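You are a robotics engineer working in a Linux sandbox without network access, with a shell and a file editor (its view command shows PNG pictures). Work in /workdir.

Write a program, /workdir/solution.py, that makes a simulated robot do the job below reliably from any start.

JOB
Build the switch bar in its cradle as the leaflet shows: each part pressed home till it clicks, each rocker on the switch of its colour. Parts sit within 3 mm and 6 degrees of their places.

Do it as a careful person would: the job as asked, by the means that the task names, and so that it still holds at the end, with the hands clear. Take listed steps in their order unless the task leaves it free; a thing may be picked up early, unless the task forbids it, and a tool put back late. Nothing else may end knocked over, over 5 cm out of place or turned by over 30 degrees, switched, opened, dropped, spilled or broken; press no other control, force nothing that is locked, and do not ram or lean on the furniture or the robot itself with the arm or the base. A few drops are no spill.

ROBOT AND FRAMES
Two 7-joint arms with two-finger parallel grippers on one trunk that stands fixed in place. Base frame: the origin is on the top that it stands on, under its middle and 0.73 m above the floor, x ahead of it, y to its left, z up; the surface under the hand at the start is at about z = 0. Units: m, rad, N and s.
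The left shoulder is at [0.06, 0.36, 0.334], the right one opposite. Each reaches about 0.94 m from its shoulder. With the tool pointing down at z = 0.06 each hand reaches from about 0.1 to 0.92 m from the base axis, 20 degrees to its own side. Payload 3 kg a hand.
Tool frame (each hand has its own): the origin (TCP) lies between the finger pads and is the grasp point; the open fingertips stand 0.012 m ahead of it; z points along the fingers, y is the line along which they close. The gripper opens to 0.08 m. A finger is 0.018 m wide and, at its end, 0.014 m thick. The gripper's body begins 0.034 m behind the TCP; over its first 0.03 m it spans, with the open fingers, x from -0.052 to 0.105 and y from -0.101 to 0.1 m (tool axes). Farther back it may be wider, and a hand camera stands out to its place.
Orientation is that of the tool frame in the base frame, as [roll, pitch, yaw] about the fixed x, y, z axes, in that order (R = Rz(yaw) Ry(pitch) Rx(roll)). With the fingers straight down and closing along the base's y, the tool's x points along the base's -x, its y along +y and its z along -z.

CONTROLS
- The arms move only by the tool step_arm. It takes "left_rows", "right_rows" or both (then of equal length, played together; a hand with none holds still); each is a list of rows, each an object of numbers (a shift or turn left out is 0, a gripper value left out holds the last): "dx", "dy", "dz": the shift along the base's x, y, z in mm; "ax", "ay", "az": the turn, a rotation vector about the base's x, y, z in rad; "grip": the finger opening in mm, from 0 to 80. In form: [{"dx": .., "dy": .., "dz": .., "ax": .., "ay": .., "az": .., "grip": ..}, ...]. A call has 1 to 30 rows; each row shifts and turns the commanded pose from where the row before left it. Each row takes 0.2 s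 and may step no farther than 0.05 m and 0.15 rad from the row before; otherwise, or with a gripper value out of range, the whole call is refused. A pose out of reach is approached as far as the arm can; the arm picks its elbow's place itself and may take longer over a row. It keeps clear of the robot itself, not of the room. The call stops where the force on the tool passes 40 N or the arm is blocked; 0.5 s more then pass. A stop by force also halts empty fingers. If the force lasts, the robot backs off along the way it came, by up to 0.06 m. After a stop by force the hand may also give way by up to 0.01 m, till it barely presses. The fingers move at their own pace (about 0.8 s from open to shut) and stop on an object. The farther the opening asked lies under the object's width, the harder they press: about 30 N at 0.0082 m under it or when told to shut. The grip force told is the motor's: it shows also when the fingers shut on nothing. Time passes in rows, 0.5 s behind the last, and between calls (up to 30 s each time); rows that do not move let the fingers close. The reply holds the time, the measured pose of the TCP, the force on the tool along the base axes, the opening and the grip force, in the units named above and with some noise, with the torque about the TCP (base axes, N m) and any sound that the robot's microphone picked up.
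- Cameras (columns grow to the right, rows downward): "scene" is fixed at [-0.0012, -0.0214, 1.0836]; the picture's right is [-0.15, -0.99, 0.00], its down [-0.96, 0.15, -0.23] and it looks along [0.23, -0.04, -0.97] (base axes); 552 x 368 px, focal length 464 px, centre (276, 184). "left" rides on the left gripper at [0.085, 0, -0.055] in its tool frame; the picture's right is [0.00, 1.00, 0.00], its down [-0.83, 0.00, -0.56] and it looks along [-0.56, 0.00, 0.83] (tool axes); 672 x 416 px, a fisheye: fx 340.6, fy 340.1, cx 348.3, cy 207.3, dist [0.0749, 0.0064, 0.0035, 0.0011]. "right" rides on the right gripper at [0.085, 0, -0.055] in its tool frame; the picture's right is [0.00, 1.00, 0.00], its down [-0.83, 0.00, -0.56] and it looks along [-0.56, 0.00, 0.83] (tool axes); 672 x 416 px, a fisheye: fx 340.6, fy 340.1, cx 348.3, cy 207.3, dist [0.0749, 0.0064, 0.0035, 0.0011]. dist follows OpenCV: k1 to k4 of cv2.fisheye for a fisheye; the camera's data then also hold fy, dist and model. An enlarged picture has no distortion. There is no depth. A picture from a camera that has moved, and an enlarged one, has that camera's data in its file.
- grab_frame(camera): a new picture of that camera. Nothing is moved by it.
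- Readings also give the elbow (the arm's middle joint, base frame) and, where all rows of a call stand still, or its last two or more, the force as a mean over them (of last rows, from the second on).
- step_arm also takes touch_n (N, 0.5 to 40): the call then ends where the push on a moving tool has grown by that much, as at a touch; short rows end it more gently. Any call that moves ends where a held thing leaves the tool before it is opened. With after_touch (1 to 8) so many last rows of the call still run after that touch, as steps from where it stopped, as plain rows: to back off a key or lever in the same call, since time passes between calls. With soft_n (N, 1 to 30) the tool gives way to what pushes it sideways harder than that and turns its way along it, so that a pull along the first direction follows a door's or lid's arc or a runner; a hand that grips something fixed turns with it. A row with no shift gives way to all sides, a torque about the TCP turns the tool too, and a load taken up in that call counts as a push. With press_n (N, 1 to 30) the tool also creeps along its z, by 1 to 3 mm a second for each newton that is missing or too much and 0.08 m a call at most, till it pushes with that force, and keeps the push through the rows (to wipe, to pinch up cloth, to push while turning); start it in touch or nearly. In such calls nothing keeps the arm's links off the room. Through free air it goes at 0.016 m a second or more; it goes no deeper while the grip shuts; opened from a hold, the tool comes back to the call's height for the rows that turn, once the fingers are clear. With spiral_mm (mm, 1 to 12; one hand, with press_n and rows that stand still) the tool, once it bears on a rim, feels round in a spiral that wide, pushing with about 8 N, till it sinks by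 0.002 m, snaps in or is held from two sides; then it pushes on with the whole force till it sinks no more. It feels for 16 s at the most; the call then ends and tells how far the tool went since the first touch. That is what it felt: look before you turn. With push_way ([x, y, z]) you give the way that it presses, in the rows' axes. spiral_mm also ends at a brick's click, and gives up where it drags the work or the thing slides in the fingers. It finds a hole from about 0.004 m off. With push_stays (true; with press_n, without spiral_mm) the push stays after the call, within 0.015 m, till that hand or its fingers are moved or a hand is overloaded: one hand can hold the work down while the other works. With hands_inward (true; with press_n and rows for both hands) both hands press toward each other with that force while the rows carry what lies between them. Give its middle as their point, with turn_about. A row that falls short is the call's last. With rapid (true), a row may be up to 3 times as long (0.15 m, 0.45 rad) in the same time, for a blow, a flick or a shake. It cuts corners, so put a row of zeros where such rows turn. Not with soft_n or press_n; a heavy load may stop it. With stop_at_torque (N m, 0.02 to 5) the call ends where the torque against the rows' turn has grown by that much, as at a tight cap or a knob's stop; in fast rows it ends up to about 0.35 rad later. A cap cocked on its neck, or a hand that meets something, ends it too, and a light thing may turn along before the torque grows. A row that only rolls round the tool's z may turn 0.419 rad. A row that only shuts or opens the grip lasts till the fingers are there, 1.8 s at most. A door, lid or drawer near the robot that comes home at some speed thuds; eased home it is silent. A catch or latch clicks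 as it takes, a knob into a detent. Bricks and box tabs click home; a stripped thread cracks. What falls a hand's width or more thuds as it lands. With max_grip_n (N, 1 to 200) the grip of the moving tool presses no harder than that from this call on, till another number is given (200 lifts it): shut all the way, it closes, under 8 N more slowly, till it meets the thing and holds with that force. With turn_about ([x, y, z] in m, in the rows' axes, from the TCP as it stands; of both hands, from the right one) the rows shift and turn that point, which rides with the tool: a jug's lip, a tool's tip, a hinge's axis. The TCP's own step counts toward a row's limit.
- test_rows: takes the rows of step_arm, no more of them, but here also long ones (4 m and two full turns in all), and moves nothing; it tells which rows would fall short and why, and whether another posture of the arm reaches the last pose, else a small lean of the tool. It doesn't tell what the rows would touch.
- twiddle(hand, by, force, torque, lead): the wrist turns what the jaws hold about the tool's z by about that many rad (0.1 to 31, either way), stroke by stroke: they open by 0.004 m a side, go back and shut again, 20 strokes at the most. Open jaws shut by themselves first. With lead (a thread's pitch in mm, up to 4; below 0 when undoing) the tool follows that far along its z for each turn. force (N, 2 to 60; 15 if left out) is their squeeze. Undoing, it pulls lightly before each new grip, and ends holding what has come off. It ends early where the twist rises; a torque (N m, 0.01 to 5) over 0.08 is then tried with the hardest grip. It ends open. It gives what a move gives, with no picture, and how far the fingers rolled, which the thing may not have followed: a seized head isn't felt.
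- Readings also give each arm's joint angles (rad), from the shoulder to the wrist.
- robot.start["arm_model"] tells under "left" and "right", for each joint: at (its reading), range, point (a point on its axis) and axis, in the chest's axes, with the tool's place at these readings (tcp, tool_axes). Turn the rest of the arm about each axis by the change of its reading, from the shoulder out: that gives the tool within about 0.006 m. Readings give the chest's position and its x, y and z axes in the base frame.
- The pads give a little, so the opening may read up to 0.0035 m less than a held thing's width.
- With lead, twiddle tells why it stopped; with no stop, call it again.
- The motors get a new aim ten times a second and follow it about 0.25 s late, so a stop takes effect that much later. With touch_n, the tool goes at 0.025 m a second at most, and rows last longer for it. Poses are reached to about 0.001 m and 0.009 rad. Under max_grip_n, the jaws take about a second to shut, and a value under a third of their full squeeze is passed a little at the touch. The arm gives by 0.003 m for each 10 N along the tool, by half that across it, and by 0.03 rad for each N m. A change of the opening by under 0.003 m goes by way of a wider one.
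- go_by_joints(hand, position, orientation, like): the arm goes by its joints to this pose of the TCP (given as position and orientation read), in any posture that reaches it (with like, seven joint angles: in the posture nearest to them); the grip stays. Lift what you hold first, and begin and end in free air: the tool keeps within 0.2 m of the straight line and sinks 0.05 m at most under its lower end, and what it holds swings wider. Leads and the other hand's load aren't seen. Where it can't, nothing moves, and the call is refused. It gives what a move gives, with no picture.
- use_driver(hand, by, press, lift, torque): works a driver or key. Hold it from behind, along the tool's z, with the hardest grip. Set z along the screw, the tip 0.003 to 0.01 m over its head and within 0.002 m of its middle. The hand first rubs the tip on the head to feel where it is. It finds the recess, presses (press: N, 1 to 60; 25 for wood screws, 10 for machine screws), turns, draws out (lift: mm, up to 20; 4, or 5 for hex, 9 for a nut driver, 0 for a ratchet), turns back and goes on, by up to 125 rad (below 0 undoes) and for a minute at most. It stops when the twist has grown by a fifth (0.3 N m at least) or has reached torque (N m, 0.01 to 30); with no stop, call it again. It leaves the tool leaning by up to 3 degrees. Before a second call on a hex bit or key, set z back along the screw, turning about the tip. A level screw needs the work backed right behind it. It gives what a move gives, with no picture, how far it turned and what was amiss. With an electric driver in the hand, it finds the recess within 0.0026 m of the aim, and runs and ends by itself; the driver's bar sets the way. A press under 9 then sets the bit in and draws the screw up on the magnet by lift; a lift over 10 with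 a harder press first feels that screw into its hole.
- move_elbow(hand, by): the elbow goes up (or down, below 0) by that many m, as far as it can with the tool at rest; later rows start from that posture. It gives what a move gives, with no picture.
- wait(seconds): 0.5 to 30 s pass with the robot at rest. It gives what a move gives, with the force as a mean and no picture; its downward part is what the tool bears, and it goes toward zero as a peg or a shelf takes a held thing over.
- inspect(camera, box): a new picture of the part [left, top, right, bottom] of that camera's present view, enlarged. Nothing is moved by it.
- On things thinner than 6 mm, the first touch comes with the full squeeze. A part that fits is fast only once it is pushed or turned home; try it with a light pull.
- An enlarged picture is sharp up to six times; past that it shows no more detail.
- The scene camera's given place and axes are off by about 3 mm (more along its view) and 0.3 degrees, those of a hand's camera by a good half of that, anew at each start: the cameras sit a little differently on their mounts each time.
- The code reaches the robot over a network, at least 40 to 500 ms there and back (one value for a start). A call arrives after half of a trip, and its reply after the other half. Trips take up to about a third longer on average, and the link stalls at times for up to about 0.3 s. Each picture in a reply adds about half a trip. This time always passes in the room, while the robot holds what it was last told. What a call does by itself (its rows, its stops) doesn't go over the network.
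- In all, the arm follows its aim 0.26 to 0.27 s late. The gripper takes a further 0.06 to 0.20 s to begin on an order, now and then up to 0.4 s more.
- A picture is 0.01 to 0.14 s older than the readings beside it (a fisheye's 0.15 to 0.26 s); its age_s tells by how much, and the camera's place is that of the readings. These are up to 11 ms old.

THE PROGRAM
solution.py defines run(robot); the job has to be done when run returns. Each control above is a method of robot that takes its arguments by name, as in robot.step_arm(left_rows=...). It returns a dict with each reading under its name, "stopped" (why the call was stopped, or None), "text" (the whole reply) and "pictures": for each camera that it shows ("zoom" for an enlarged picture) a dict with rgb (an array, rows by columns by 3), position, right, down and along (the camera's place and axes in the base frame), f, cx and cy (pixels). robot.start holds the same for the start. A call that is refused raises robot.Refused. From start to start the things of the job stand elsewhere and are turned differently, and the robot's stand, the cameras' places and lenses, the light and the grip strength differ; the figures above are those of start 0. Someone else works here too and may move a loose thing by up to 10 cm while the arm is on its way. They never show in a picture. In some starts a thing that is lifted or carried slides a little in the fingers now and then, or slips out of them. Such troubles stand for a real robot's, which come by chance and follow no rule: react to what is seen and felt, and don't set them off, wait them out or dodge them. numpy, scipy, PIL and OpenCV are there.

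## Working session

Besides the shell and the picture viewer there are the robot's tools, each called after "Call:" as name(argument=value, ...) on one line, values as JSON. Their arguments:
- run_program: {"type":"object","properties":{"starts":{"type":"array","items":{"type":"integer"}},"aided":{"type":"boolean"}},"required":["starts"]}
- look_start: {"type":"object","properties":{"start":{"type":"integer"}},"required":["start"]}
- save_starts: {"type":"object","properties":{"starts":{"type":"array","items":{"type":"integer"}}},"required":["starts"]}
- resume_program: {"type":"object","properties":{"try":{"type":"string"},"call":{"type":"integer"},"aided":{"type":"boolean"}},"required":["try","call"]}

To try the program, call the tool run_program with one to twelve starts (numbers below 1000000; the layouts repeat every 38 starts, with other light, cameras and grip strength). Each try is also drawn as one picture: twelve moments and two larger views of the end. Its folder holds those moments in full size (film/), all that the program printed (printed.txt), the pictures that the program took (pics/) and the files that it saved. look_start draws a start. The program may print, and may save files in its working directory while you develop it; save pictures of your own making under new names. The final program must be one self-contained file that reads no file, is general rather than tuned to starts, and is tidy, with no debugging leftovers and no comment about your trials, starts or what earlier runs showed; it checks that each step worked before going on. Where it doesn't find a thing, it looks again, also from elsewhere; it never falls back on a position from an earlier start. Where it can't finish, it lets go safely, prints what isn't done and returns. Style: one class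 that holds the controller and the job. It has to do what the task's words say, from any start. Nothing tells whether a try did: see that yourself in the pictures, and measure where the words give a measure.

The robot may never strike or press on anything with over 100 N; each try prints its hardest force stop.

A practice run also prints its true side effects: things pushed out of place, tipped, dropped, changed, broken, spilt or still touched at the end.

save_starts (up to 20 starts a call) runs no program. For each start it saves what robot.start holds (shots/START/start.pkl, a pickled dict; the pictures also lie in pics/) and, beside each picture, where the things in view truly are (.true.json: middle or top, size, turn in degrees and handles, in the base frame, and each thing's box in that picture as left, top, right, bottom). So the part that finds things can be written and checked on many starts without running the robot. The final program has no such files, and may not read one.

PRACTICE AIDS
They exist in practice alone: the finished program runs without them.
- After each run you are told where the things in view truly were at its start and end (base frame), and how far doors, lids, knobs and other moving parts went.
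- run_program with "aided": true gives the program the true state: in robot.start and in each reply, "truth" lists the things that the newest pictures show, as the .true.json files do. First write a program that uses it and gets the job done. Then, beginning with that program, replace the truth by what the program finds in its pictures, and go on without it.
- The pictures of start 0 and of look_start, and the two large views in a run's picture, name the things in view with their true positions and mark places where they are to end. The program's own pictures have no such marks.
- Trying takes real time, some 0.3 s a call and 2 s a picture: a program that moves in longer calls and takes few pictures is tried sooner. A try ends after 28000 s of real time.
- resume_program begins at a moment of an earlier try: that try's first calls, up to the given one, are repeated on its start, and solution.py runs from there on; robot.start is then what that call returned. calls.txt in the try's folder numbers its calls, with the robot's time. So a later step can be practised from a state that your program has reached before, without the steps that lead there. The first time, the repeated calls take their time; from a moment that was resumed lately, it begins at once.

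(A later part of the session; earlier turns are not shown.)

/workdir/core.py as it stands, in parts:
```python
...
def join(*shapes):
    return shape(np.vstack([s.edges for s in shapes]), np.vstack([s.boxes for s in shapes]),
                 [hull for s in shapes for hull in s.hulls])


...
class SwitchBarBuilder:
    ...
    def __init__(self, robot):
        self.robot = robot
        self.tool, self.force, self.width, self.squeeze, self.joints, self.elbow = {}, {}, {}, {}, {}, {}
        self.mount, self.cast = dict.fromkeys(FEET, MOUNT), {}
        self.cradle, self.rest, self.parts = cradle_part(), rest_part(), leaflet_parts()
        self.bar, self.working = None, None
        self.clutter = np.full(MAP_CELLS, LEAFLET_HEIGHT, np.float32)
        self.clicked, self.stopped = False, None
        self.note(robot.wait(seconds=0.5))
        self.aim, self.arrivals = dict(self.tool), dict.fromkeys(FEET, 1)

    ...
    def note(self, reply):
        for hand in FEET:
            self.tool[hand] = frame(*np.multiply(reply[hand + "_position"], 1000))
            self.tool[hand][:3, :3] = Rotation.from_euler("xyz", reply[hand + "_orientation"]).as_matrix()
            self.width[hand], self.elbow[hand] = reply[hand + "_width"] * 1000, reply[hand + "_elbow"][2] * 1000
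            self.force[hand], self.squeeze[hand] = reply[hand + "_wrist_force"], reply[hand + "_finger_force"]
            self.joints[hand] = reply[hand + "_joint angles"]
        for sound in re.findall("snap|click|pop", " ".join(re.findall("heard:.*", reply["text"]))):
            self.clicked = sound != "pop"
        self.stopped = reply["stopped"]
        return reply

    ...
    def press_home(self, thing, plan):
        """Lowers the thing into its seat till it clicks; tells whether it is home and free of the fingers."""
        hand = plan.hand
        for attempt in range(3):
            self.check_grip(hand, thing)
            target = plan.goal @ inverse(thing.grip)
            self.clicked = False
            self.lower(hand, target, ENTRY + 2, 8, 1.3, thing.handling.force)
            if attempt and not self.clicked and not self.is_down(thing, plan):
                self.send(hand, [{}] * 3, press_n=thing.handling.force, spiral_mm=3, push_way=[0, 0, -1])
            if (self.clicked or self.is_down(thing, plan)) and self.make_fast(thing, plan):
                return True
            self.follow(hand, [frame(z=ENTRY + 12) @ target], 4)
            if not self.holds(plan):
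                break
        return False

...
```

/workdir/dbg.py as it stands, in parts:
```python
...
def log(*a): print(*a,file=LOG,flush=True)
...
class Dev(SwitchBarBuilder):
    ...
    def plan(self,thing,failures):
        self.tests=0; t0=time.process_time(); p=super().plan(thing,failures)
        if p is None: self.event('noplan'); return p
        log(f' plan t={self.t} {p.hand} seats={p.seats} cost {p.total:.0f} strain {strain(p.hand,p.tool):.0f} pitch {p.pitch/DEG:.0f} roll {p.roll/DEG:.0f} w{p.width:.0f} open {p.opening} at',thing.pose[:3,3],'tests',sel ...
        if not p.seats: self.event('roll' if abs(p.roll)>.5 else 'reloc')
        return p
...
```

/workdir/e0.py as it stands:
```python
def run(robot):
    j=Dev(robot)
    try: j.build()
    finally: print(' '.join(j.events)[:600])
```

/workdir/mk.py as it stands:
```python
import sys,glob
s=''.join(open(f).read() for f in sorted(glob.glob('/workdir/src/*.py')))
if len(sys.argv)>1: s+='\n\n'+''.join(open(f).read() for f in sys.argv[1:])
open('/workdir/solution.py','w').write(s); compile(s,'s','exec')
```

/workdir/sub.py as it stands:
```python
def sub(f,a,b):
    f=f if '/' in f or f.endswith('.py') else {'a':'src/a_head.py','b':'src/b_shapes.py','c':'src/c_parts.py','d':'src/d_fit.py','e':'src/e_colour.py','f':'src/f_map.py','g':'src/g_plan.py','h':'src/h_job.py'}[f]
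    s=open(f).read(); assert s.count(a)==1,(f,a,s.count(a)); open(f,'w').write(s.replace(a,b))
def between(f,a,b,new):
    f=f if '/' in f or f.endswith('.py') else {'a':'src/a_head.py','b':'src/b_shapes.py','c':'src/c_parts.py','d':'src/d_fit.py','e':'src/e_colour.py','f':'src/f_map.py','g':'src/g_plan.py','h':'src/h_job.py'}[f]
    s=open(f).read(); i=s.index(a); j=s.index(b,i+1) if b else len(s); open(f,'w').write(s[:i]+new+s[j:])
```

```bash
cd /workdir && python - <<'E'
import glob,re,collections
C=collections.defaultdict(list)
for f in sorted(glob.glob('runs/0[3-5]*/log.txt')):
    t=open(f).read()
    for sec in t.split('\n== ')[1:]:
        name=sec.split(' t ')[0]
        s=[' '.join(re.findall('snap|click|pop',l)) for l in re.findall(r"heard: [^']*",sec)]
        s=' | '.join(x for x in s if x)
        C[s].append((name,f[5:-8]))
for k,v in sorted(C.items(),key=lambda kv:-len(kv[1])):
    print(len(v),repr(k[:100]),dict(collections.Counter(n for n,_ in v)) if len(v)>4 else v)
E
```

```text
1066 'snap' {'red strip': 78, 'blue strip': 78, 'grid': 78, 'pilot': 76, 'red switch': 78, 'blue switch': 78, 'dimmer': 76, 'first outlet': 78, 'second outlet': 78, 'lens': 76, 'red rocker': 76, 'blue rocker': 73, 'knob': 73, 'face plate': 70}
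91 '' {'back box': 80, 'knob': 2, 'pilot': 2, 'dimmer': 2, 'lens': 2, 'blue rocker': 2, 'red strip': 1}
7 'snap | pop' {'face plate': 5, 'blue rocker': 1, 'red rocker': 1}
1 'pop | snap snap' [('face plate', '054_start100')]
1 'snap | pop | snap' [('face plate', '057_start140')]
1 'pop | snap snap | pop | snap | pop | snap | pop | snap' [('face plate', '057_start143')]
```

```bash
cd /workdir && python - <<'E'
from sub import *
sub('h','''            self.clicked = sound != "pop"
''','''            self.catches += -1 if sound == "pop" else 1
            self.clicked = sound != "pop" and self.catches > 0
''')
sub('h','self.clicked, self.stopped = False, None','self.catches, self.clicked, self.stopped = 0, False, None')
sub('h','''        hand = plan.hand
        for attempt in range(3):''','''        hand, self.catches = plan.hand, 0
        for attempt in range(3):''')
E
python mk.py dbg.py e0.py
```

```text
(no output)
```

Call:
run_program(starts=[139,152,153,154,155,156,157,158,159,160,161,162], aided=true)

```text
start 139: the program ran to its end; ended at 867 s after 436 calls; force stops 0; side effects: none; picture: runs/058_start139/film.png
truly, at the start (base frame, m): grey back box middle [0.386, -0.026, 0.013], turned -89.0 degrees; red terminal strip middle [0.316, -0.207, 0.008], turned -14.0 degrees; blue terminal strip middle [0.542, -0.245, 0.008], turned -27.0 degrees; black grid middle [0.49, 0.1, 0.015], turned -90.0 degrees; black pilot module middle [0.209, -0.031, 0.014], turned 94.0 degrees; red switch module middle [0.16, 0.072, 0.013], turned -164.0 degrees; blue switch module middle [0.092, 0.107, 0.013], turned 68.0 degrees; grey dimmer module middle [0.33, 0.199, 0.014], turned 5.0 degrees; white outlet module middle [0.478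, 0.348, 0.011], turned -74.0 degrees; white outlet module middle [0.493, 0.247, 0.011], turned 35.0 degrees; white face plate middle [0.49, -0.12, 0.015], turned -90.0 degrees; red rocker middle [0.114, -0.048, 0.006], turned -17.0 degrees; blue rocker middle [0.286, -0.345, 0.006], turned 123.0 degrees; cream dimmer knob middle [0.459, -0.355, 0.008], turned -103.0 degrees; switch bar leaflet middle [0.645, 0.03, 0.133], turned -90.0 degrees; frame rest middle [0.49, -0.01, 0.005], turned -90.0 degrees
truly, at the end (base frame, m): grey back box middle [0.295, -0.009, 0.021], turned -90.0 degrees; blue terminal strip middle [0.295, -0.049, 0.019], turned 90.0 degrees; black grid middle [0.295, -0.009, 0.034], turned -90.0 degrees; black pilot module middle [0.296, 0.051, 0.043], turned 90.0 degrees; red switch module middle [0.296, 0.027, 0.042], turned 90.0 degrees; blue switch module middle [0.296, 0.003, 0.042], turned -90.0 degrees; grey dimmer module middle [0.296, -0.021, 0.043], turned -90.0 degrees; white outlet module middle [0.296, -0.07, 0.04], turned -90.0 degrees; white outlet module middle [0.296, -0.045, 0.04], turned -90.0 degrees; white face plate middle [0.295, -0.009, 0.043], turned -90.0 degrees; orange lens middle [0.296, 0.051, 0.057], turned 67.0 degrees; red rocker middle [0.296, 0.027, 0.056], turned 90.0 degrees; blue rocker middle [0.296, 0.003, 0.056], turned 90.0 degrees; cream dimmer knob middle [0.296, -0.021, 0.058], turned -101.0 degrees; yellow bulb middle [0.435, 0.61, 0.041], turned -90.0 degrees; wooden lamp base middle [0.305, 0.57, 0.017], turned -90.0 degrees
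The switch bar is built.
back box:miss back box:gone blue strip:reloc second outlet:reloc knob:DROP(t6 d363 left11 z87)

start 152: the program ran to its end; ended at 722 s after 368 calls; force stops 0; side effects: none; picture: runs/058_start152/film.png
truly, at the start (base frame, m): grey back box middle [0.393, 0.032, 0.013], turned -80.0 degrees; red terminal strip middle [0.37, -0.211, 0.008], turned -70.0 degrees; blue terminal strip middle [0.191, -0.174, 0.008], turned 65.0 degrees; black grid middle [0.487, 0.084, 0.015], turned -90.0 degrees; black pilot module middle [0.224, -0.02, 0.014], turned 85.0 degrees; red switch module middle [0.254, 0.177, 0.013], turned 136.0 degrees; blue switch module middle [0.182, -0.078, 0.013], turned 119.0 degrees; grey dimmer module middle [0.214, 0.031, 0.014], turned 85.0 degrees; white outlet module middle [0.282, 0.128, 0.011], turned -100.0 degrees; white outlet module middle [0.369, 0.183, 0.011], turned -178.0 degrees; white face plate middle [0.488, -0.136, 0.015], turned -90.0 degrees; orange lens middle [0.438, -0.274, 0.007], turned 105.0 degrees; red rocker middle [0.189, -0.254, 0.006], turned 51.0 degrees; blue rocker middle [0.4, -0.293, 0.006], turned 4.0 degrees; cream dimmer knob middle [0.246, -0.413, 0.008], turned 60.0 degrees; switch bar leaflet middle [0.636, -0.06, 0.133], turned -90.0 degrees
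truly, at the end (base frame, m): grey back box middle [0.294, -0.06, 0.021], turned -90.0 degrees; red terminal strip middle [0.294, -0.02, 0.019], turned 90.0 degrees; black grid middle [0.294, -0.06, 0.034], turned -90.0 degrees; black pilot module middle [0.295, 0.0, 0.043], turned -90.0 degrees; red switch module middle [0.295, -0.024, 0.042], turned 90.0 degrees; blue switch module middle [0.295, -0.047, 0.042], turned 90.0 degrees; grey dimmer module middle [0.295, -0.072, 0.043], turned 90.0 degrees; white outlet module middle [0.294, -0.096, 0.04], turned -90.0 degrees; white outlet module middle [0.295, -0.12, 0.04], turned -90.0 degrees; white face plate middle [0.294, -0.06, 0.043], turned -90.0 degrees; orange lens middle [0.295, 0.0, 0.057], turned -180.0 degrees; red rocker middle [0.295, -0.024, 0.056], turned 90.0 degrees; blue rocker middle [0.295, -0.047, 0.056], turned 90.0 degrees; cream dimmer knob middle [0.295, -0.072, 0.058], turned 119.0 degrees; yellow bulb middle [0.435, 0.56, 0.041], turned -90.0 degrees; wooden lamp base middle [0.305, 0.52, 0.017], turned -90.0 degrees
The switch bar is built.
pilot:reloc knob:reach

start 153: the program ran to its end; ended at 750 s after 410 calls; force stops 0; side effects: none; picture: runs/058_start153/film.png
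truly, at the start (base frame, m): grey back box middle [0.403, -0.006, 0.013], turned -93.0 degrees; red terminal strip middle [0.346, -0.298, 0.008], turned -111.0 degrees; blue terminal strip middle [0.174, -0.267, 0.008], turned 111.0 degrees; black grid middle [0.49, 0.1, 0.015], turned -90.0 degrees; black pilot module middle [0.294, 0.16, 0.014], turned -24.0 degrees; red switch module middle [0.354, 0.23, 0.013], turned 160.0 degrees; blue switch module middle [0.12, 0.195, 0.013], turned -86.0 degrees; grey dimmer module middle [0.203, 0.117, 0.014], turned 115.0 degrees; white outlet module middle [0.428, 0.202, 0.011], turned 88.0 degrees; white outlet module middle [0.377, 0.149, 0.011], turned 123.0 degrees; white face plate middle [0.49, -0.12, 0.015], turned -90.0 degrees; orange lens middle [0.195, -0.16, 0.007], turned -84.0 degrees; red rocker middle [0.367, -0.221, 0.006], turned 169.0 degrees; blue rocker middle [0.121, -0.02, 0.006], turned 90.0 degrees; cream dimmer knob middle [0.196, 0.061, 0.008], turned 82.0 degrees; switch bar leaflet middle [0.645, -0.023, 0.133], turned -91.0 degrees
truly, at the end (base frame, m): grey back box middle [0.296, -0.01, 0.021], turned -90.0 degrees; red terminal strip middle [0.296, 0.03, 0.019], turned -90.0 degrees; black grid middle [0.296, -0.01, 0.034], turned -90.0 degrees; black pilot module middle [0.296, 0.05, 0.043], turned -90.0 degrees; red switch module middle [0.296, 0.026, 0.042], turned 90.0 degrees; blue switch module middle [0.296, 0.002, 0.042], turned -90.0 degrees; grey dimmer module middle [0.296, -0.022, 0.043], turned 90.0 degrees; white outlet module middle [0.296, -0.046, 0.04], turned 90.0 degrees; white outlet module middle [0.296, -0.07, 0.04], turned 90.0 degrees; white face plate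 middle [0.296, -0.01, 0.043], turned -90.0 degrees; orange lens middle [0.296, 0.05, 0.057], turned -39.0 degrees; red rocker middle [0.296, 0.026, 0.056], turned 90.0 degrees; blue rocker middle [0.296, 0.002, 0.056], turned -90.0 degrees; cream dimmer knob middle [0.296, -0.022, 0.058], turned -129.0 degrees; yellow bulb middle [0.435, 0.61, 0.041], turned -90.0 degrees; wooden lamp base middle [0.305, 0.57, 0.017], turned -90.0 degrees
The switch bar is built.
back box:miss back box:gone blue strip:reloc blue rocker:reloc

start 154: the program ran to its end; ended at 651 s after 357 calls; force stops 0; side effects: none; picture: runs/058_start154/film.png
truly, at the start (base frame, m): grey back box middle [0.39, -0.04, 0.013], turned 101.0 degrees; red terminal strip middle [0.151, -0.143, 0.008], turned 98.0 degrees; blue terminal strip middle [0.468, -0.314, 0.008], turned 105.0 degrees; black grid middle [0.482, 0.113, 0.015], turned -90.0 degrees; black pilot module middle [0.168, -0.066, 0.014], turned 116.0 degrees; blue switch module middle [0.153, 0.123, 0.013], turned -72.0 degrees; grey dimmer module middle [0.165, 0.051, 0.014], turned -77.0 degrees; white outlet module middle [0.23, 0.064, 0.011], turned 8.0 degrees; white outlet module middle [0.109, -0.03, 0.011], turned -165.0 degrees; white face plate middle [0.482, -0.107, 0.015], turned -90.0 degrees; orange lens middle [0.306, -0.238, 0.007], turned -131.0 degrees; red rocker middle [0.369, -0.238, 0.006], turned 108.0 degrees; blue rocker middle [0.395, -0.168, 0.006], turned 118.0 degrees; switch bar leaflet middle [0.647, 0.013, 0.133], turned -90.0 degrees; test board leaflet middle [0.636, 0.57, 0.133], turned -90.0 degrees; brass lamp shell middle [0.405, 0.295, 0.013], turned -90.0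 degrees
truly, at the end (base frame, m): grey back box middle [0.294, -0.009, 0.021], turned -90.0 degrees; black grid middle [0.294, -0.009, 0.034], turned -90.0 degrees; black pilot module middle [0.295, 0.051, 0.043], turned -90.0 degrees; red switch module middle [0.295, 0.027, 0.042], turned 90.0 degrees; blue switch module middle [0.295, 0.003, 0.042], turned -90.0 degrees; grey dimmer module middle [0.295, -0.021, 0.043], turned -90.0 degrees; white outlet module middle [0.295, -0.07, 0.04], turned -90.0 degrees; white outlet module middle [0.295, -0.045, 0.04], turned 90.0 degrees; white face plate middle [0.294, -0.009, 0.043], turned -90.0 degrees; orange lens middle [0.295, 0.05, 0.057], turned -41.0 degrees; red rocker middle [0.295, 0.027, 0.056], turned 90.0 degrees; blue rocker middle [0.295, 0.003, 0.056], turned 90.0 degrees; cream dimmer knob middle [0.295, -0.021, 0.058], turned -77.0 degrees; yellow bulb middle [0.435, 0.61, 0.041], turned -90.0 degrees; wooden lamp base middle [0.305, 0.57, 0.017], turned -90.0 degrees; nightlight middle [0.267, -0.63, 0.01], turned -93.0 degrees
The switch bar is built.
red strip:reach red switch:reach red switch:reach red switch:joints

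start 155: the program ran to its end; ended at 751 s after 425 calls; force stops 0; side effects: none; picture: runs/058_start155/film.png
truly, at the start (base frame, m): grey back box middle [0.386, -0.082, 0.013], turned 94.0 degrees; red terminal strip middle [0.39, -0.378, 0.008], turned -129.0 degrees; blue terminal strip middle [0.402, -0.261, 0.008], turned 32.0 degrees; black grid middle [0.489, 0.016, 0.015], turned -92.0 degrees; black pilot module middle [0.203, 0.05, 0.014], turned -176.0 degrees; red switch module middle [0.268, 0.066, 0.013], turned -62.0 degrees; blue switch module middle [0.304, 0.133, 0.013], turned -163.0 degrees; white outlet module middle [0.544, 0.162, 0.011], turned -109.0 degrees; white outlet module middle [0.351, 0.061, 0.011], turned 112.0 degrees; white face plate middle [0.482, -0.204, 0.015], turned -92.0 degrees; orange lens middle [0.194, -0.209, 0.007], turned 37.0 degrees; red rocker middle [0.169, -0.092, 0.006], turned 54.0 degrees; blue rocker middle [0.158, -0.142, 0.006], turned 126.0 degrees; cream dimmer knob middle [0.332, -0.455, 0.008], turned 128.0 degrees; switch bar leaflet middle [0.64, -0.091, 0.133], turned -89.0 degrees; frame rest middle [0.485, -0.094, 0.005], turned -92.0 degrees
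truly, at the end (base frame, m): grey back box middle [0.294, -0.11, 0.021], turned -90.0 degrees; blue terminal strip middle [0.294, -0.15, 0.019], turned -90.0 degrees; black grid middle [0.294, -0.11, 0.034], turned -90.0 degrees; black pilot module middle [0.295, -0.05, 0.043], turned 90.0 degrees; red switch module middle [0.295, -0.074, 0.042], turned -90.0 degrees; blue switch module middle [0.295, -0.098, 0.042], turned -90.0 degrees; grey dimmer module middle [0.295, -0.122, 0.043], turned 90.0 degrees; white outlet module middle [0.295, -0.17, 0.04], turned -90.0 degrees; white outlet module middle [0.295, -0.146, 0.04], turned 90.0 degrees; white face plate middle [0.294, -0.11, 0.043], turned -90.0 degrees; orange lens middle [0.295, -0.05, 0.057], turned 82.0 degrees; red rocker middle [0.295, -0.074, 0.056], turned 90.0 degrees; blue rocker middle [0.295, -0.098, 0.056], turned -90.0 degrees; cream dimmer knob middle [0.295, -0.122, 0.058], turned -157.0 degrees; yellow bulb middle [0.435, 0.51, 0.041], turned -90.0 degrees; bulb stand middle [0.435, 0.57, 0.01], turned -90.0 degrees
The switch bar is built.
back box:miss back box:gone red strip:joints red switch:DROP(t3 d1 left143 z48) second outlet:reloc

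start 156: the program ran to its end; ended at 744 s after 372 calls; force stops 0; side effects: none; picture: runs/058_start156/film.png
truly, at the start (base frame, m): grey back box middle [0.394, -0.08, 0.013], turned 95.0 degrees; red terminal strip middle [0.125, -0.215, 0.008], turned -65.0 degrees; blue terminal strip middle [0.418, -0.237, 0.008], turned -46.0 degrees; black grid middle [0.49, 0.1, 0.015], turned -90.0 degrees; black pilot module middle [0.206, 0.113, 0.014], turned -35.0 degrees; red switch module middle [0.261, 0.207, 0.013], turned 96.0 degrees; blue switch module middle [0.118, 0.155, 0.013], turned 28.0 degrees; grey dimmer module middle [0.317, 0.235, 0.014], turned -4.0 degrees; white outlet module middle [0.391, 0.227, 0.011], turned -7.0 degrees; white outlet module middle [0.21, -0.176, 0.011], turned -51.0 degrees; white face plate middle [0.49, -0.12, 0.015], turned -90.0 degrees; orange lens middle [0.185, 0.032, 0.007], turned -42.0 degrees; red rocker middle [0.329, -0.183, 0.006], turned -20.0 degrees; blue rocker middle [0.331, -0.26, 0.006], turned -29.0 degrees; cream dimmer knob middle [0.194, -0.257, 0.008], turned -25.0 degrees; switch bar leaflet middle [0.636, -0.01, 0.133], turned -90.0 degrees
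truly, at the end (base frame, m): grey back box middle [0.294, -0.009, 0.021], turned -90.0 degrees; blue terminal strip middle [0.294, -0.049, 0.019], turned -90.0 degrees; black grid middle [0.294, -0.009, 0.034], turned -90.0 degrees; black pilot module middle [0.295, 0.051, 0.043], turned -90.0 degrees; red switch module middle [0.295, 0.027, 0.042], turned 90.0 degrees; blue switch module middle [0.295, 0.003, 0.042], turned -90.0 degrees; grey dimmer module middle [0.295, -0.021, 0.043], turned -90.0 degrees; white outlet module middle [0.295, -0.045, 0.04], turned -90.0 degrees; white outlet module middle [0.295, -0.069, 0.04], turned -90.0 degrees; white face plate middle [0.294, -0.009, 0.043], turned -90.0 degrees; orange lens middle [0.295, 0.051, 0.057], turned 64.0 degrees; red rocker middle [0.295, 0.026, 0.056], turned -90.0 degrees; blue rocker middle [0.295, 0.003, 0.056], turned -90.0 degrees; cream dimmer knob middle [0.295, -0.021, 0.058], turned 36.0 degrees; yellow bulb middle [0.435, 0.61, 0.041], turned -90.0 degrees; wooden lamp base middle [0.305, 0.57, 0.017], turned -90.0 degrees
The switch bar is built.
red strip:reach red strip:reloc pilot:reach pilot:reach pilot:joints

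start 157: the program ran to its end; ended at 613 s after 355 calls; force stops 0; side effects: none; picture: runs/058_start157/film.png
truly, at the start (base frame, m): grey back box middle [0.405, -0.052, 0.013], turned 98.0 degrees; red terminal strip middle [0.279, -0.318, 0.008], turned 9.0 degrees; blue terminal strip middle [0.306, -0.194, 0.008], turned -116.0 degrees; black grid middle [0.492, 0.085, 0.015], turned -90.0 degrees; black pilot module middle [0.252, 0.241, 0.014], turned 136.0 degrees; red switch module middle [0.33, 0.157, 0.013], turned 154.0 degrees; blue switch module middle [0.447, 0.224, 0.013], turned -108.0 degrees; grey dimmer module middle [0.384, 0.075, 0.014], turned 22.0 degrees; white outlet module middle [0.505, 0.238, 0.011], turned 118.0 degrees; white outlet module middle [0.201, 0.146, 0.011], turned -19.0 degrees; white face plate middle [0.493, -0.135, 0.015], turned -90.0 degrees; orange lens middle [0.221, -0.274, 0.007], turned 169.0 degrees; red rocker middle [0.342, -0.272, 0.006], turned 37.0 degrees; blue rocker middle [0.433, -0.254, 0.006], turned 169.0 degrees; cream dimmer knob middle [0.154, 0.019, 0.008], turned 85.0 degrees; brass lamp shell middle [0.405, 0.295, 0.013], turned -90.0 degrees
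truly, at the end (base frame, m): grey back box middle [0.296, -0.01, 0.021], turned -90.0 degrees; blue terminal strip middle [0.296, -0.05, 0.019], turned -90.0 degrees; black grid middle [0.296, -0.01, 0.034], turned -90.0 degrees; black pilot module middle [0.296, 0.05, 0.043], turned 90.0 degrees; red switch module middle [0.296, 0.026, 0.042], turned 90.0 degrees; blue switch module middle [0.296, 0.002, 0.042], turned -90.0 degrees; grey dimmer module middle [0.296, -0.022, 0.043], turned 90.0 degrees; white outlet module middle [0.296, -0.07, 0.04], turned 90.0 degrees; white outlet module middle [0.296, -0.046, 0.04], turned -90.0 degrees; white face plate middle [0.296, -0.01, 0.043], turned -90.0 degrees; orange lens middle [0.296, 0.049, 0.057], turned -131.0 degrees; red rocker middle [0.296, 0.026, 0.056], turned 90.0 degrees; blue rocker middle [0.296, 0.002, 0.056], turned 90.0 degrees; cream dimmer knob middle [0.296, -0.022, 0.058], turned 161.0 degrees; yellow bulb middle [0.435, 0.61, 0.041], turned -90.0 degrees; wooden lamp base middle [0.305, 0.57, 0.017], turned -90.0 degrees
The switch bar is built.
red strip:reach pilot:reach pilot:reach pilot:joints

start 158: the program ran to its end; ended at 659 s after 360 calls; force stops 0; side effects: none; picture: runs/058_start158/film.png
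truly, at the start (base frame, m): grey back box middle [0.386, -0.063, 0.013], turned -90.0 degrees; red terminal strip middle [0.366, -0.291, 0.008], turned 46.0 degrees; blue terminal strip middle [0.218, -0.013, 0.008], turned -106.0 degrees; black grid middle [0.486, 0.063, 0.015], turned -89.0 degrees; black pilot module middle [0.311, 0.11, 0.014], turned -160.0 degrees; red switch module middle [0.214, -0.111, 0.013], turned 26.0 degrees; blue switch module middle [0.198, 0.083, 0.013], turned 141.0 degrees; grey dimmer module middle [0.07, 0.106, 0.014], turned 119.0 degrees; white outlet module middle [0.463, 0.259, 0.011], turned -85.0 degrees; white outlet module middle [0.314, 0.17, 0.011], turned -154.0 degrees; white face plate middle [0.492, -0.157, 0.015], turned -89.0 degrees; orange lens middle [0.438, -0.342, 0.007], turned 76.0 degrees; red rocker middle [0.148, -0.018, 0.006], turned -7.0 degrees; blue rocker middle [0.144, -0.118, 0.006], turned 29.0 degrees; cream dimmer knob middle [0.39, -0.186, 0.008], turned 71.0 degrees; switch bar leaflet middle [0.65, -0.07, 0.133], turned -90.0 degrees
truly, at the end (base frame, m): grey back box middle [0.295, -0.06, 0.021], turned -90.0 degrees; red terminal strip middle [0.295, -0.02, 0.019], turned 90.0 degrees; blue terminal strip middle [0.295, -0.1, 0.019], turned 90.0 degrees; black grid middle [0.295, -0.06, 0.034], turned -90.0 degrees; black pilot module middle [0.296, 0.0, 0.043], turned 89.0 degrees; red switch module middle [0.295, -0.024, 0.042], turned 90.0 degrees; blue switch module middle [0.295, -0.048, 0.042], turned -90.0 degrees; grey dimmer module middle [0.295, -0.072, 0.043], turned 90.0 degrees; white outlet module middle [0.295, -0.12, 0.04], turned -91.0 degrees; white outlet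 module middle [0.295, -0.096, 0.04], turned 90.0 degrees; white face plate middle [0.295, -0.06, 0.043], turned -90.0 degrees; orange lens middle [0.296, 0.0, 0.057], turned 120.0 degrees; red rocker middle [0.295, -0.024, 0.056], turned -90.0 degrees; blue rocker middle [0.295, -0.048, 0.056], turned 90.0 degrees; cream dimmer knob middle [0.295, -0.072, 0.058], turned 25.0 degrees; yellow bulb middle [0.435, 0.56, 0.041], turned -90.0 degrees
The switch bar is built.
red strip:slid3

start 159: the program ran to its end; ended at 632 s after 364 calls; force stops 0; side effects: none; picture: runs/058_start159/film.png
truly, at the start (base frame, m): grey back box middle [0.163, -0.06, 0.013], turned -174.0 degrees; red terminal strip middle [0.251, -0.185, 0.008], turned -20.0 degrees; blue terminal strip middle [0.372, 0.074, 0.008], turned 101.0 degrees; black grid middle [0.49, 0.1, 0.015], turned -90.0 degrees; red switch module middle [0.42, 0.18, 0.013], turned 59.0 degrees; blue switch module middle [0.216, 0.007, 0.013], turned 103.0 degrees; grey dimmer module middle [0.348, -0.135, 0.014], turned 8.0 degrees; white outlet module middle [0.469, 0.256, 0.011], turned 32.0 degrees; white outlet module middle [0.193, 0.058, 0.011], turned 173.0 degrees; white face plate middle [0.49, -0.12, 0.015], turned -90.0 degrees; orange lens middle [0.273, -0.273, 0.007], turned -3.0 degrees; red rocker middle [0.336, -0.271, 0.006], turned -60.0 degrees; blue rocker middle [0.408, -0.053, 0.006], turned -28.0 degrees; cream dimmer knob middle [0.42, -0.136, 0.008], turned -29.0 degrees; switch bar leaflet middle [0.643, -0.026, 0.133], turned -89.0 degrees; frame rest middle [0.49, -0.01, 0.005], turned -90.0 degrees
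truly, at the end (base frame, m): grey back box middle [0.294, -0.01, 0.021], turned -90.0 degrees; blue terminal strip middle [0.294, -0.05, 0.019], turned 90.0 degrees; black grid middle [0.294, -0.01, 0.034], turned -90.0 degrees; black pilot module middle [0.295, 0.05, 0.043], turned -90.0 degrees; red switch module middle [0.295, 0.026, 0.042], turned 90.0 degrees; blue switch module middle [0.295, 0.002, 0.042], turned 90.0 degrees; grey dimmer module middle [0.295, -0.022, 0.043], turned -90.0 degrees; white outlet module middle [0.295, -0.07, 0.04], turned -90.0 degrees; white outlet module middle [0.295, -0.046, 0.04], turned 90.0 degrees; white face plate middle [0.294, -0.01, 0.043], turned -90.0 degrees; orange lens middle [0.295, 0.05, 0.057], turned 58.0 degrees; red rocker middle [0.295, 0.026, 0.056], turned -90.0 degrees; blue rocker middle [0.295, 0.002, 0.056], turned 89.0 degrees; cream dimmer knob middle [0.295, -0.022, 0.058], turned 61.0 degrees; yellow bulb middle [0.435, 0.61, 0.041], turned -90.0 degrees; wooden lamp base middle [0.305, 0.57, 0.017], turned -90.0 degrees
The switch bar is built.
back box:spiral red strip:slid4 red strip:pull red strip:pull dimmer:slid4

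start 160: the program ran to its end; ended at 677 s after 358 calls; force stops 0; side effects: none; picture: runs/058_start160/film.png
truly, at the start (base frame, m): grey back box middle [0.398, 0.001, 0.013], turned -92.0 degrees; red terminal strip middle [0.312, -0.283, 0.008], turned -58.0 degrees; blue terminal strip middle [0.37, -0.365, 0.008], turned 171.0 degrees; black grid middle [0.491, 0.091, 0.015], turned -92.0 degrees; black pilot module middle [0.49, 0.291, 0.014], turned 163.0 degrees; red switch module middle [0.199, -0.022, 0.013], turned 145.0 degrees; blue switch module middle [0.201, -0.082, 0.013], turned 53.0 degrees; grey dimmer module middle [0.203, 0.157, 0.014], turned -172.0 degrees; white outlet module middle [0.387, 0.155, 0.011], turned 91.0 degrees; white outlet module middle [0.14, 0.137, 0.011], turned 2.0 degrees; white face plate middle [0.483, -0.128, 0.015], turned -92.0 degrees; orange lens middle [0.411, -0.136, 0.007], turned 157.0 degrees; red rocker middle [0.391, -0.189, 0.006], turned -129.0 degrees; blue rocker middle [0.304, -0.182, 0.006], turned -90.0 degrees; cream dimmer knob middle [0.145, -0.129, 0.008], turned -39.0 degrees; switch bar leaflet middle [0.639, 0.001, 0.133], turned -91.0 degrees
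truly, at the end (base frame, m): grey back box middle [0.296, -0.01, 0.021], turned -90.0 degrees; black grid middle [0.296, -0.01, 0.034], turned -90.0 degrees; black pilot module middle [0.296, 0.05, 0.043], turned 90.0 degrees; red switch module middle [0.296, 0.026, 0.042], turned 90.0 degrees; blue switch module middle [0.296, 0.002, 0.042], turned 90.0 degrees; grey dimmer module middle [0.296, -0.022, 0.043], turned 90.0 degrees; white outlet module middle [0.296, -0.07, 0.04], turned 90.0 degrees; white outlet module middle [0.296, -0.046, 0.04], turned -90.0 degrees; white face plate middle [0.296, -0.01, 0.043], turned -90.0 degrees; orange lens middle [0.296, 0.05, 0.057], turned 67.0 degrees; red rocker middle [0.296, 0.026, 0.056], turned -90.0 degrees; blue rocker middle [0.296, 0.002, 0.056], turned -90.0 degrees; cream dimmer knob middle [0.296, -0.022, 0.058], turned 111.0 degrees; yellow bulb middle [0.435, 0.61, 0.041], turned -90.0 degrees; wooden lamp base middle [0.305, 0.57, 0.017], turned -90.0 degrees; nightlight middle [0.267, -0.63, 0.01], turned -93.0 degrees
The switch bar is built.

start 161: the program ran to its end; ended at 683 s after 379 calls; force stops 0; side effects: none; picture: runs/058_start161/film.png
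truly, at the start (base frame, m): grey back box middle [0.401, -0.187, 0.013], turned -89.0 degrees; blue terminal strip middle [0.173, -0.199, 0.008], turned 133.0 degrees; black grid middle [0.49, 0.0, 0.015], turned -90.0 degrees; black pilot module middle [0.402, 0.007, 0.014], turned 59.0 degrees; blue switch module middle [0.47, 0.123, 0.013], turned 55.0 degrees; grey dimmer module middle [0.464, 0.232, 0.014], turned -155.0 degrees; white outlet module middle [0.387, 0.143, 0.011], turned 54.0 degrees; white outlet module middle [0.393, -0.06, 0.011], turned -42.0 degrees; white face plate middle [0.49, -0.22, 0.015], turned -90.0 degrees; orange lens middle [0.204, -0.34, 0.007], turned 71.0 degrees; red rocker middle [0.329, -0.322, 0.006], turned 139.0 degrees; blue rocker middle [0.191, -0.053, 0.006], turned 100.0 degrees; cream dimmer knob middle [0.473, -0.413, 0.008], turned 85.0 degrees; brass lamp shell middle [0.405, 0.195, 0.013], turned -90.0 degrees; switch bar leaflet middle [0.644, -0.089, 0.133], turned -89.0 degrees; black skirt ring middle [0.405, 0.265, 0.014], turned -90.0 degrees
truly, at the end (base frame, m): grey back box middle [0.294, -0.111, 0.021], turned -90.0 degrees; black grid middle [0.294, -0.111, 0.034], turned -90.0 degrees; black pilot module middle [0.294, -0.051, 0.043], turned 90.0 degrees; red switch module middle [0.294, -0.075, 0.042], turned -90.0 degrees; blue switch module middle [0.294, -0.099, 0.042], turned 90.0 degrees; grey dimmer module middle [0.295, -0.123, 0.043], turned -90.0 degrees; white outlet module middle [0.295, -0.147, 0.04], turned 90.0 degrees; white outlet module middle [0.295, -0.171, 0.04], turned -90.0 degrees; white face plate middle [0.294, -0.111, 0.043], turned -90.0 degrees; orange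 lens middle [0.294, -0.051, 0.057], turned 146.0 degrees; red rocker middle [0.294, -0.075, 0.056], turned -90.0 degrees; blue rocker middle [0.294, -0.098, 0.056], turned 90.0 degrees; cream dimmer knob middle [0.295, -0.122, 0.058], turned 114.0 degrees; yellow bulb middle [0.435, 0.51, 0.041], turned -90.0 degrees; bulb stand middle [0.435, 0.57, 0.01], turned -90.0 degrees; wooden lamp base middle [0.305, 0.47, 0.017], turned -90.0 degrees
The switch bar is built.
blue strip:reloc face plate:POP face plate:pull lens:reach blue rocker:reloc

start 162: the program ran to its end; ended at 757 s after 393 calls; force stops 0; side effects: none; picture: runs/058_start162/film.png
truly, at the start (base frame, m): grey back box middle [0.385, 0.048, 0.013], turned -90.0 degrees; red terminal strip middle [0.155, -0.131, 0.008], turned -178.0 degrees; blue terminal strip middle [0.4, -0.199, 0.008], turned -8.0 degrees; black grid middle [0.485, 0.075, 0.015], turned -89.0 degrees; black pilot module middle [0.377, 0.181, 0.014], turned 148.0 degrees; red switch module middle [0.391, -0.129, 0.013], turned 100.0 degrees; blue switch module middle [0.224, -0.01, 0.013], turned 61.0 degrees; grey dimmer module middle [0.301, 0.222, 0.014], turned -167.0 degrees; white outlet module middle [0.163, -0.035, 0.011], turned -75.0 degrees; white outlet module middle [0.116, 0.169, 0.011], turned 141.0 degrees; white face plate middle [0.49, -0.145, 0.015], turned -89.0 degrees; orange lens middle [0.274, -0.271, 0.007], turned 52.0 degrees; red rocker middle [0.377, -0.341, 0.006], turned 93.0 degrees; blue rocker middle [0.524, -0.305, 0.006], turned 153.0 degrees; cream dimmer knob middle [0.466, -0.347, 0.008], turned -177.0 degrees; brass lamp shell middle [0.405, 0.295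, 0.013], turned -90.0 degrees
truly, at the end (base frame, m): grey back box middle [0.294, -0.01, 0.021], turned -90.0 degrees; blue terminal strip middle [0.294, -0.05, 0.019], turned -90.0 degrees; black grid middle [0.294, -0.01, 0.034], turned -90.0 degrees; black pilot module middle [0.295, 0.05, 0.043], turned 90.0 degrees; red switch module middle [0.294, 0.027, 0.042], turned 90.0 degrees; blue switch module middle [0.295, 0.002, 0.042], turned 90.0 degrees; grey dimmer module middle [0.295, -0.021, 0.043], turned 90.0 degrees; white outlet module middle [0.295, -0.046, 0.04], turned 90.0 degrees; white outlet module middle [0.295, -0.07, 0.04], turned 90.0 degrees; white face plate middle [0.294, -0.01, 0.043], turned -90.0 degrees; orange lens middle [0.295, 0.05, 0.057], turned 112.0 degrees; red rocker middle [0.294, 0.027, 0.056], turned 91.0 degrees; blue rocker middle [0.295, 0.002, 0.056], turned 90.0 degrees; cream dimmer knob middle [0.295, -0.021, 0.058], turned 154.0 degrees; yellow bulb middle [0.435, 0.61, 0.041], turned -90.0 degrees; wooden lamp base middle [0.305, 0.57, 0.017], turned -90.0 degrees
The switch bar is built.
face plate:DROP(t3 d1 left233 z47) face plate:slid1 blue rocker:reloc
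```

```bash
cd /workdir && sed -n '/== red strip/,/== blue strip/p' runs/058_start159/log.txt | grep -v '^   test' | cut -c1-170; sed -n '/== back box/,/== red strip/p' runs/058_start159/log.txt | grep -v '^   test' | cut -c1-170; sed -n '/== knob/,$p' runs/058_start139/log.txt | grep -v '^   test' | cut -c1-170 | head -12; sed -n '/== pilot/,/ hover/p' runs/058_start157/log.txt | grep -v '^left_\|^right_\|^chest\|^time\|^head' | cut -c1-250
```

```text
== red strip t 152.1
 plan t=152.1 left seats=True cost 0 strain 0 pitch 0 roll 0 w9 open 21 at [ 250.9 -184.8   -0. ] tests 0 cpu 0
 hover v20 True [ 1.4  0.3  0.   0.   0.  -0.1]
 take True w 8.2 [-0.8 -0.7  0.5 -0.1  0.1  0. ]
 grip v21 [-0.7 -0.3 -0.5  0.1 -0.1  0.2] bias [ 1.6  0.  -1.2  0.2 -0.1  0.1] agree 0.72
 slid v22 [-2.8 -0.   4.2 -0.2 -1.4 -0.1] w 8.2
  ## EVENT slid4
    {'touch_n': 5} 4 True [-0.1  0.3 15.5  0.1  0.  -0.2] F [0.3, 0.1, 0.5] 
    {'touch_n': 10} 20 False [-0.5 -0.1  0.4  0.1 -0.4 -0.1] F [0.5, 0.1, -1.0] 
    {'press_n': 13} 4 True [-1.1 -0.7 -0.5  0.1  0.  -0.1] F [-1.1, -1.4, 10.0] 
    nudge [-0.2 -0.1  0.1] F [1.3, -0.1, 5.0] w 8.2
    nudge [-1.   1.3  2.5] F [0.3, -0.3, 0.0] w 8.2
    pull False [0.18, 0.06, -0.38]
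  ## EVENT pull
    {'press_n': 19} 4 True [-2.8  0.  -1.9  0.1  0.8 -0.1] F [-1.0, -0.2, 12.8] 
    nudge [-0.2  0.3  0.1] F [-0.1, -4.0, 4.2] w 8.2
    nudge [0.  1.3 2. ] F [0.1, -2.4, -0.1] w 8.2
    pull False [-0.05, -0.36, 0.46]
  ## EVENT pull
   ! 188.6 ['heard: snap']
    {'press_n': 25} 4 True [-3.6 -0.  -3.1 -0.1  0.6 -0.1] F [-4.8, 0.9, 23.5] click
    nudge [-0.4  0.1  0.2] F [2.4, -6.2, 1.5] w 8.2
    open [-1.9  2.4 -1.6] F [0.1, 0.2, -0.5] w 15.4
 home True
 bar v23 [-0.91, -0.58, -0.04] 0.89
== blue strip t 195.2
== back box t 82.3
 plan t=101.7 left seats=True cost 2 strain 0 pitch 0 roll 0 w56 open 68 at [162.9 -59.4   0. ] tests 1 cpu 0
 hover v15 True [-1.3  0.3  0.   0.   0.  -0.4]
 take True w 55.3 [ 0.3 -0.4 -1.1  0.   0.   0. ]
 grip v16 [-0.2 -0.3  1.1 -0.  -0.  -0. ] bias [-0.  -0.  -0.3  0.  -0.2  0. ] agree 0.50
 slid v17 [-0.  0.  0. -0. -0.  0.] w 55.3
    {'touch_n': 5} 5 True [ 0.  -0.3 16.   0.2 -0.   0.1] F [0.1, -0.4, -1.0] 
    {'touch_n': 12} 20 False [-1.3 -0.1  3.4  0.1 -0.4  0. ] F [-0.2, 1.0, 0.8] 
 slid v18 [-0.1 -0.  -0.1  0.1 -1.8  0.1] w 55.3
    {'touch_n': 5} 4 True [ 0.3  0.4 15.7  0.1  0.4 -0.1] F [0.1, 0.0, -0.7] 
    {'touch_n': 12} 20 False [-0.1  0.3  4.8  0.1 -0.1  0. ] F [-0.3, 4.0, 2.2] 
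   ! 144.2 ['the left tool went since the first touch: [0.0001, 0.0011, -0.0041]', 'stopped in row 3 (left hand): it sank and bears again, or is held from two sides; the 
    {'press_n': 12, 'spiral_mm': 3} 3 False [-2.2  0.1  0.1  0.1  2.5 -0.1] F [0.2, -1.0, 1.5] 
  ## EVENT spiral
    {'press_n': 13} 4 True [-2.1  0.2  0.   0.   2.5  0. ] F [-2.8, 3.8, 12.1] 
    nudge [-0.3  0.3  0.1] F [1.4, -1.7, 3.0] w 55.5
    open [-0.4  1.4 -0.9] F [-0.2, 0.9, -0.1] w 65.4
 home True
 bar v19 [-1.21, -0.27, -0.21] 0.85
== red strip t 152.1
== knob t 753.3
 plan t=762.1 right seats=True cost 2 strain 0 pitch 0 roll 0 w20 open 32 at [ 457.3 -355.     0. ] tests 1 cpu 1
 hover v80 True [ 0.4 -1.8 -0.   0.   0.   0. ]
 take True w 19.5 [-1.3 -1.2  0.8  0.1 -0.1  0.3]
 grip v81 [ 1.2  0.2 -0.8 -0.1  0.1 -0. ] bias [-0.9  0.   0.9 -0.  -1.3 -0. ] agree 0.74
   ! 780.8 ['stopped in row 16 (right hand): the held thing left the tool; the commanded pose is now the measured one']
  ## EVENT DROP(t6 d363 left11 z87)
   elbow 527 -> 572 (577) 1s [2.166, 0.667, -1.316, 2.543, 0.834, 0.752, 1.721]
 examine v86 [ 385.4 -115.9    7.6] 0.94 [ 386.3 -115.5    7.5] tilt 0
 find v86 True [306.3 -26.7 131.3] [ 386.3 -115.5    0.    -0.    -0.  -158.9]
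   truth {'name': 'cream dimmer knob', 'centre': [0.386, -0.116, 0.008], 'size': [0.02, 0.02, 0.015], 'yaw': -79.0, 'tilt': 0, 'foot_top_z': [0.0, 0.015]}
 plan t=815.9 right seats=True cost 0 strain 0 pitch 0 roll 0 w20 open 32 at [ 386.3 -115.5    0. ] tests 0 cpu 0
== pilot t 238.7
   elbow 564 -> 636 (639) 2s [-0.396, -0.639, -0.286, 2.581, -0.188, 1.185, 0.141]
 plan t=247.5 right seats=True cost 2 strain 0 pitch 0 roll 0 w36 open 48 at [250.9 241.1   0. ] tests 1 cpu 0
   ! 248.5 ['right hand out of reach, approached as far as the arm can: row 1']
  ## EVENT reach
right hand out of reach, approached as far as the arm can: row 1
   elbow 561 -> 568 (640) 1s [-2.854, 0.942, 2.321, 2.538, -0.644, 1.398, 0.555]
   ! 249.3 ['right hand out of reach, approached as far as the arm can: row 1']
  ## EVENT reach
right hand out of reach, approached as far as the arm can: row 1
   elbow 568 -> 568 (640) 1s [-2.854, 0.942, 2.321, 2.538, -0.644, 1.398, 0.557]
  ## EVENT joints
   q [0.784, -0.459, 0.014, 2.517, 0.007, 1.084, -1.114]
 hover v31 True [-1.4 -0.  -0.   0.   0.   0. ]
```

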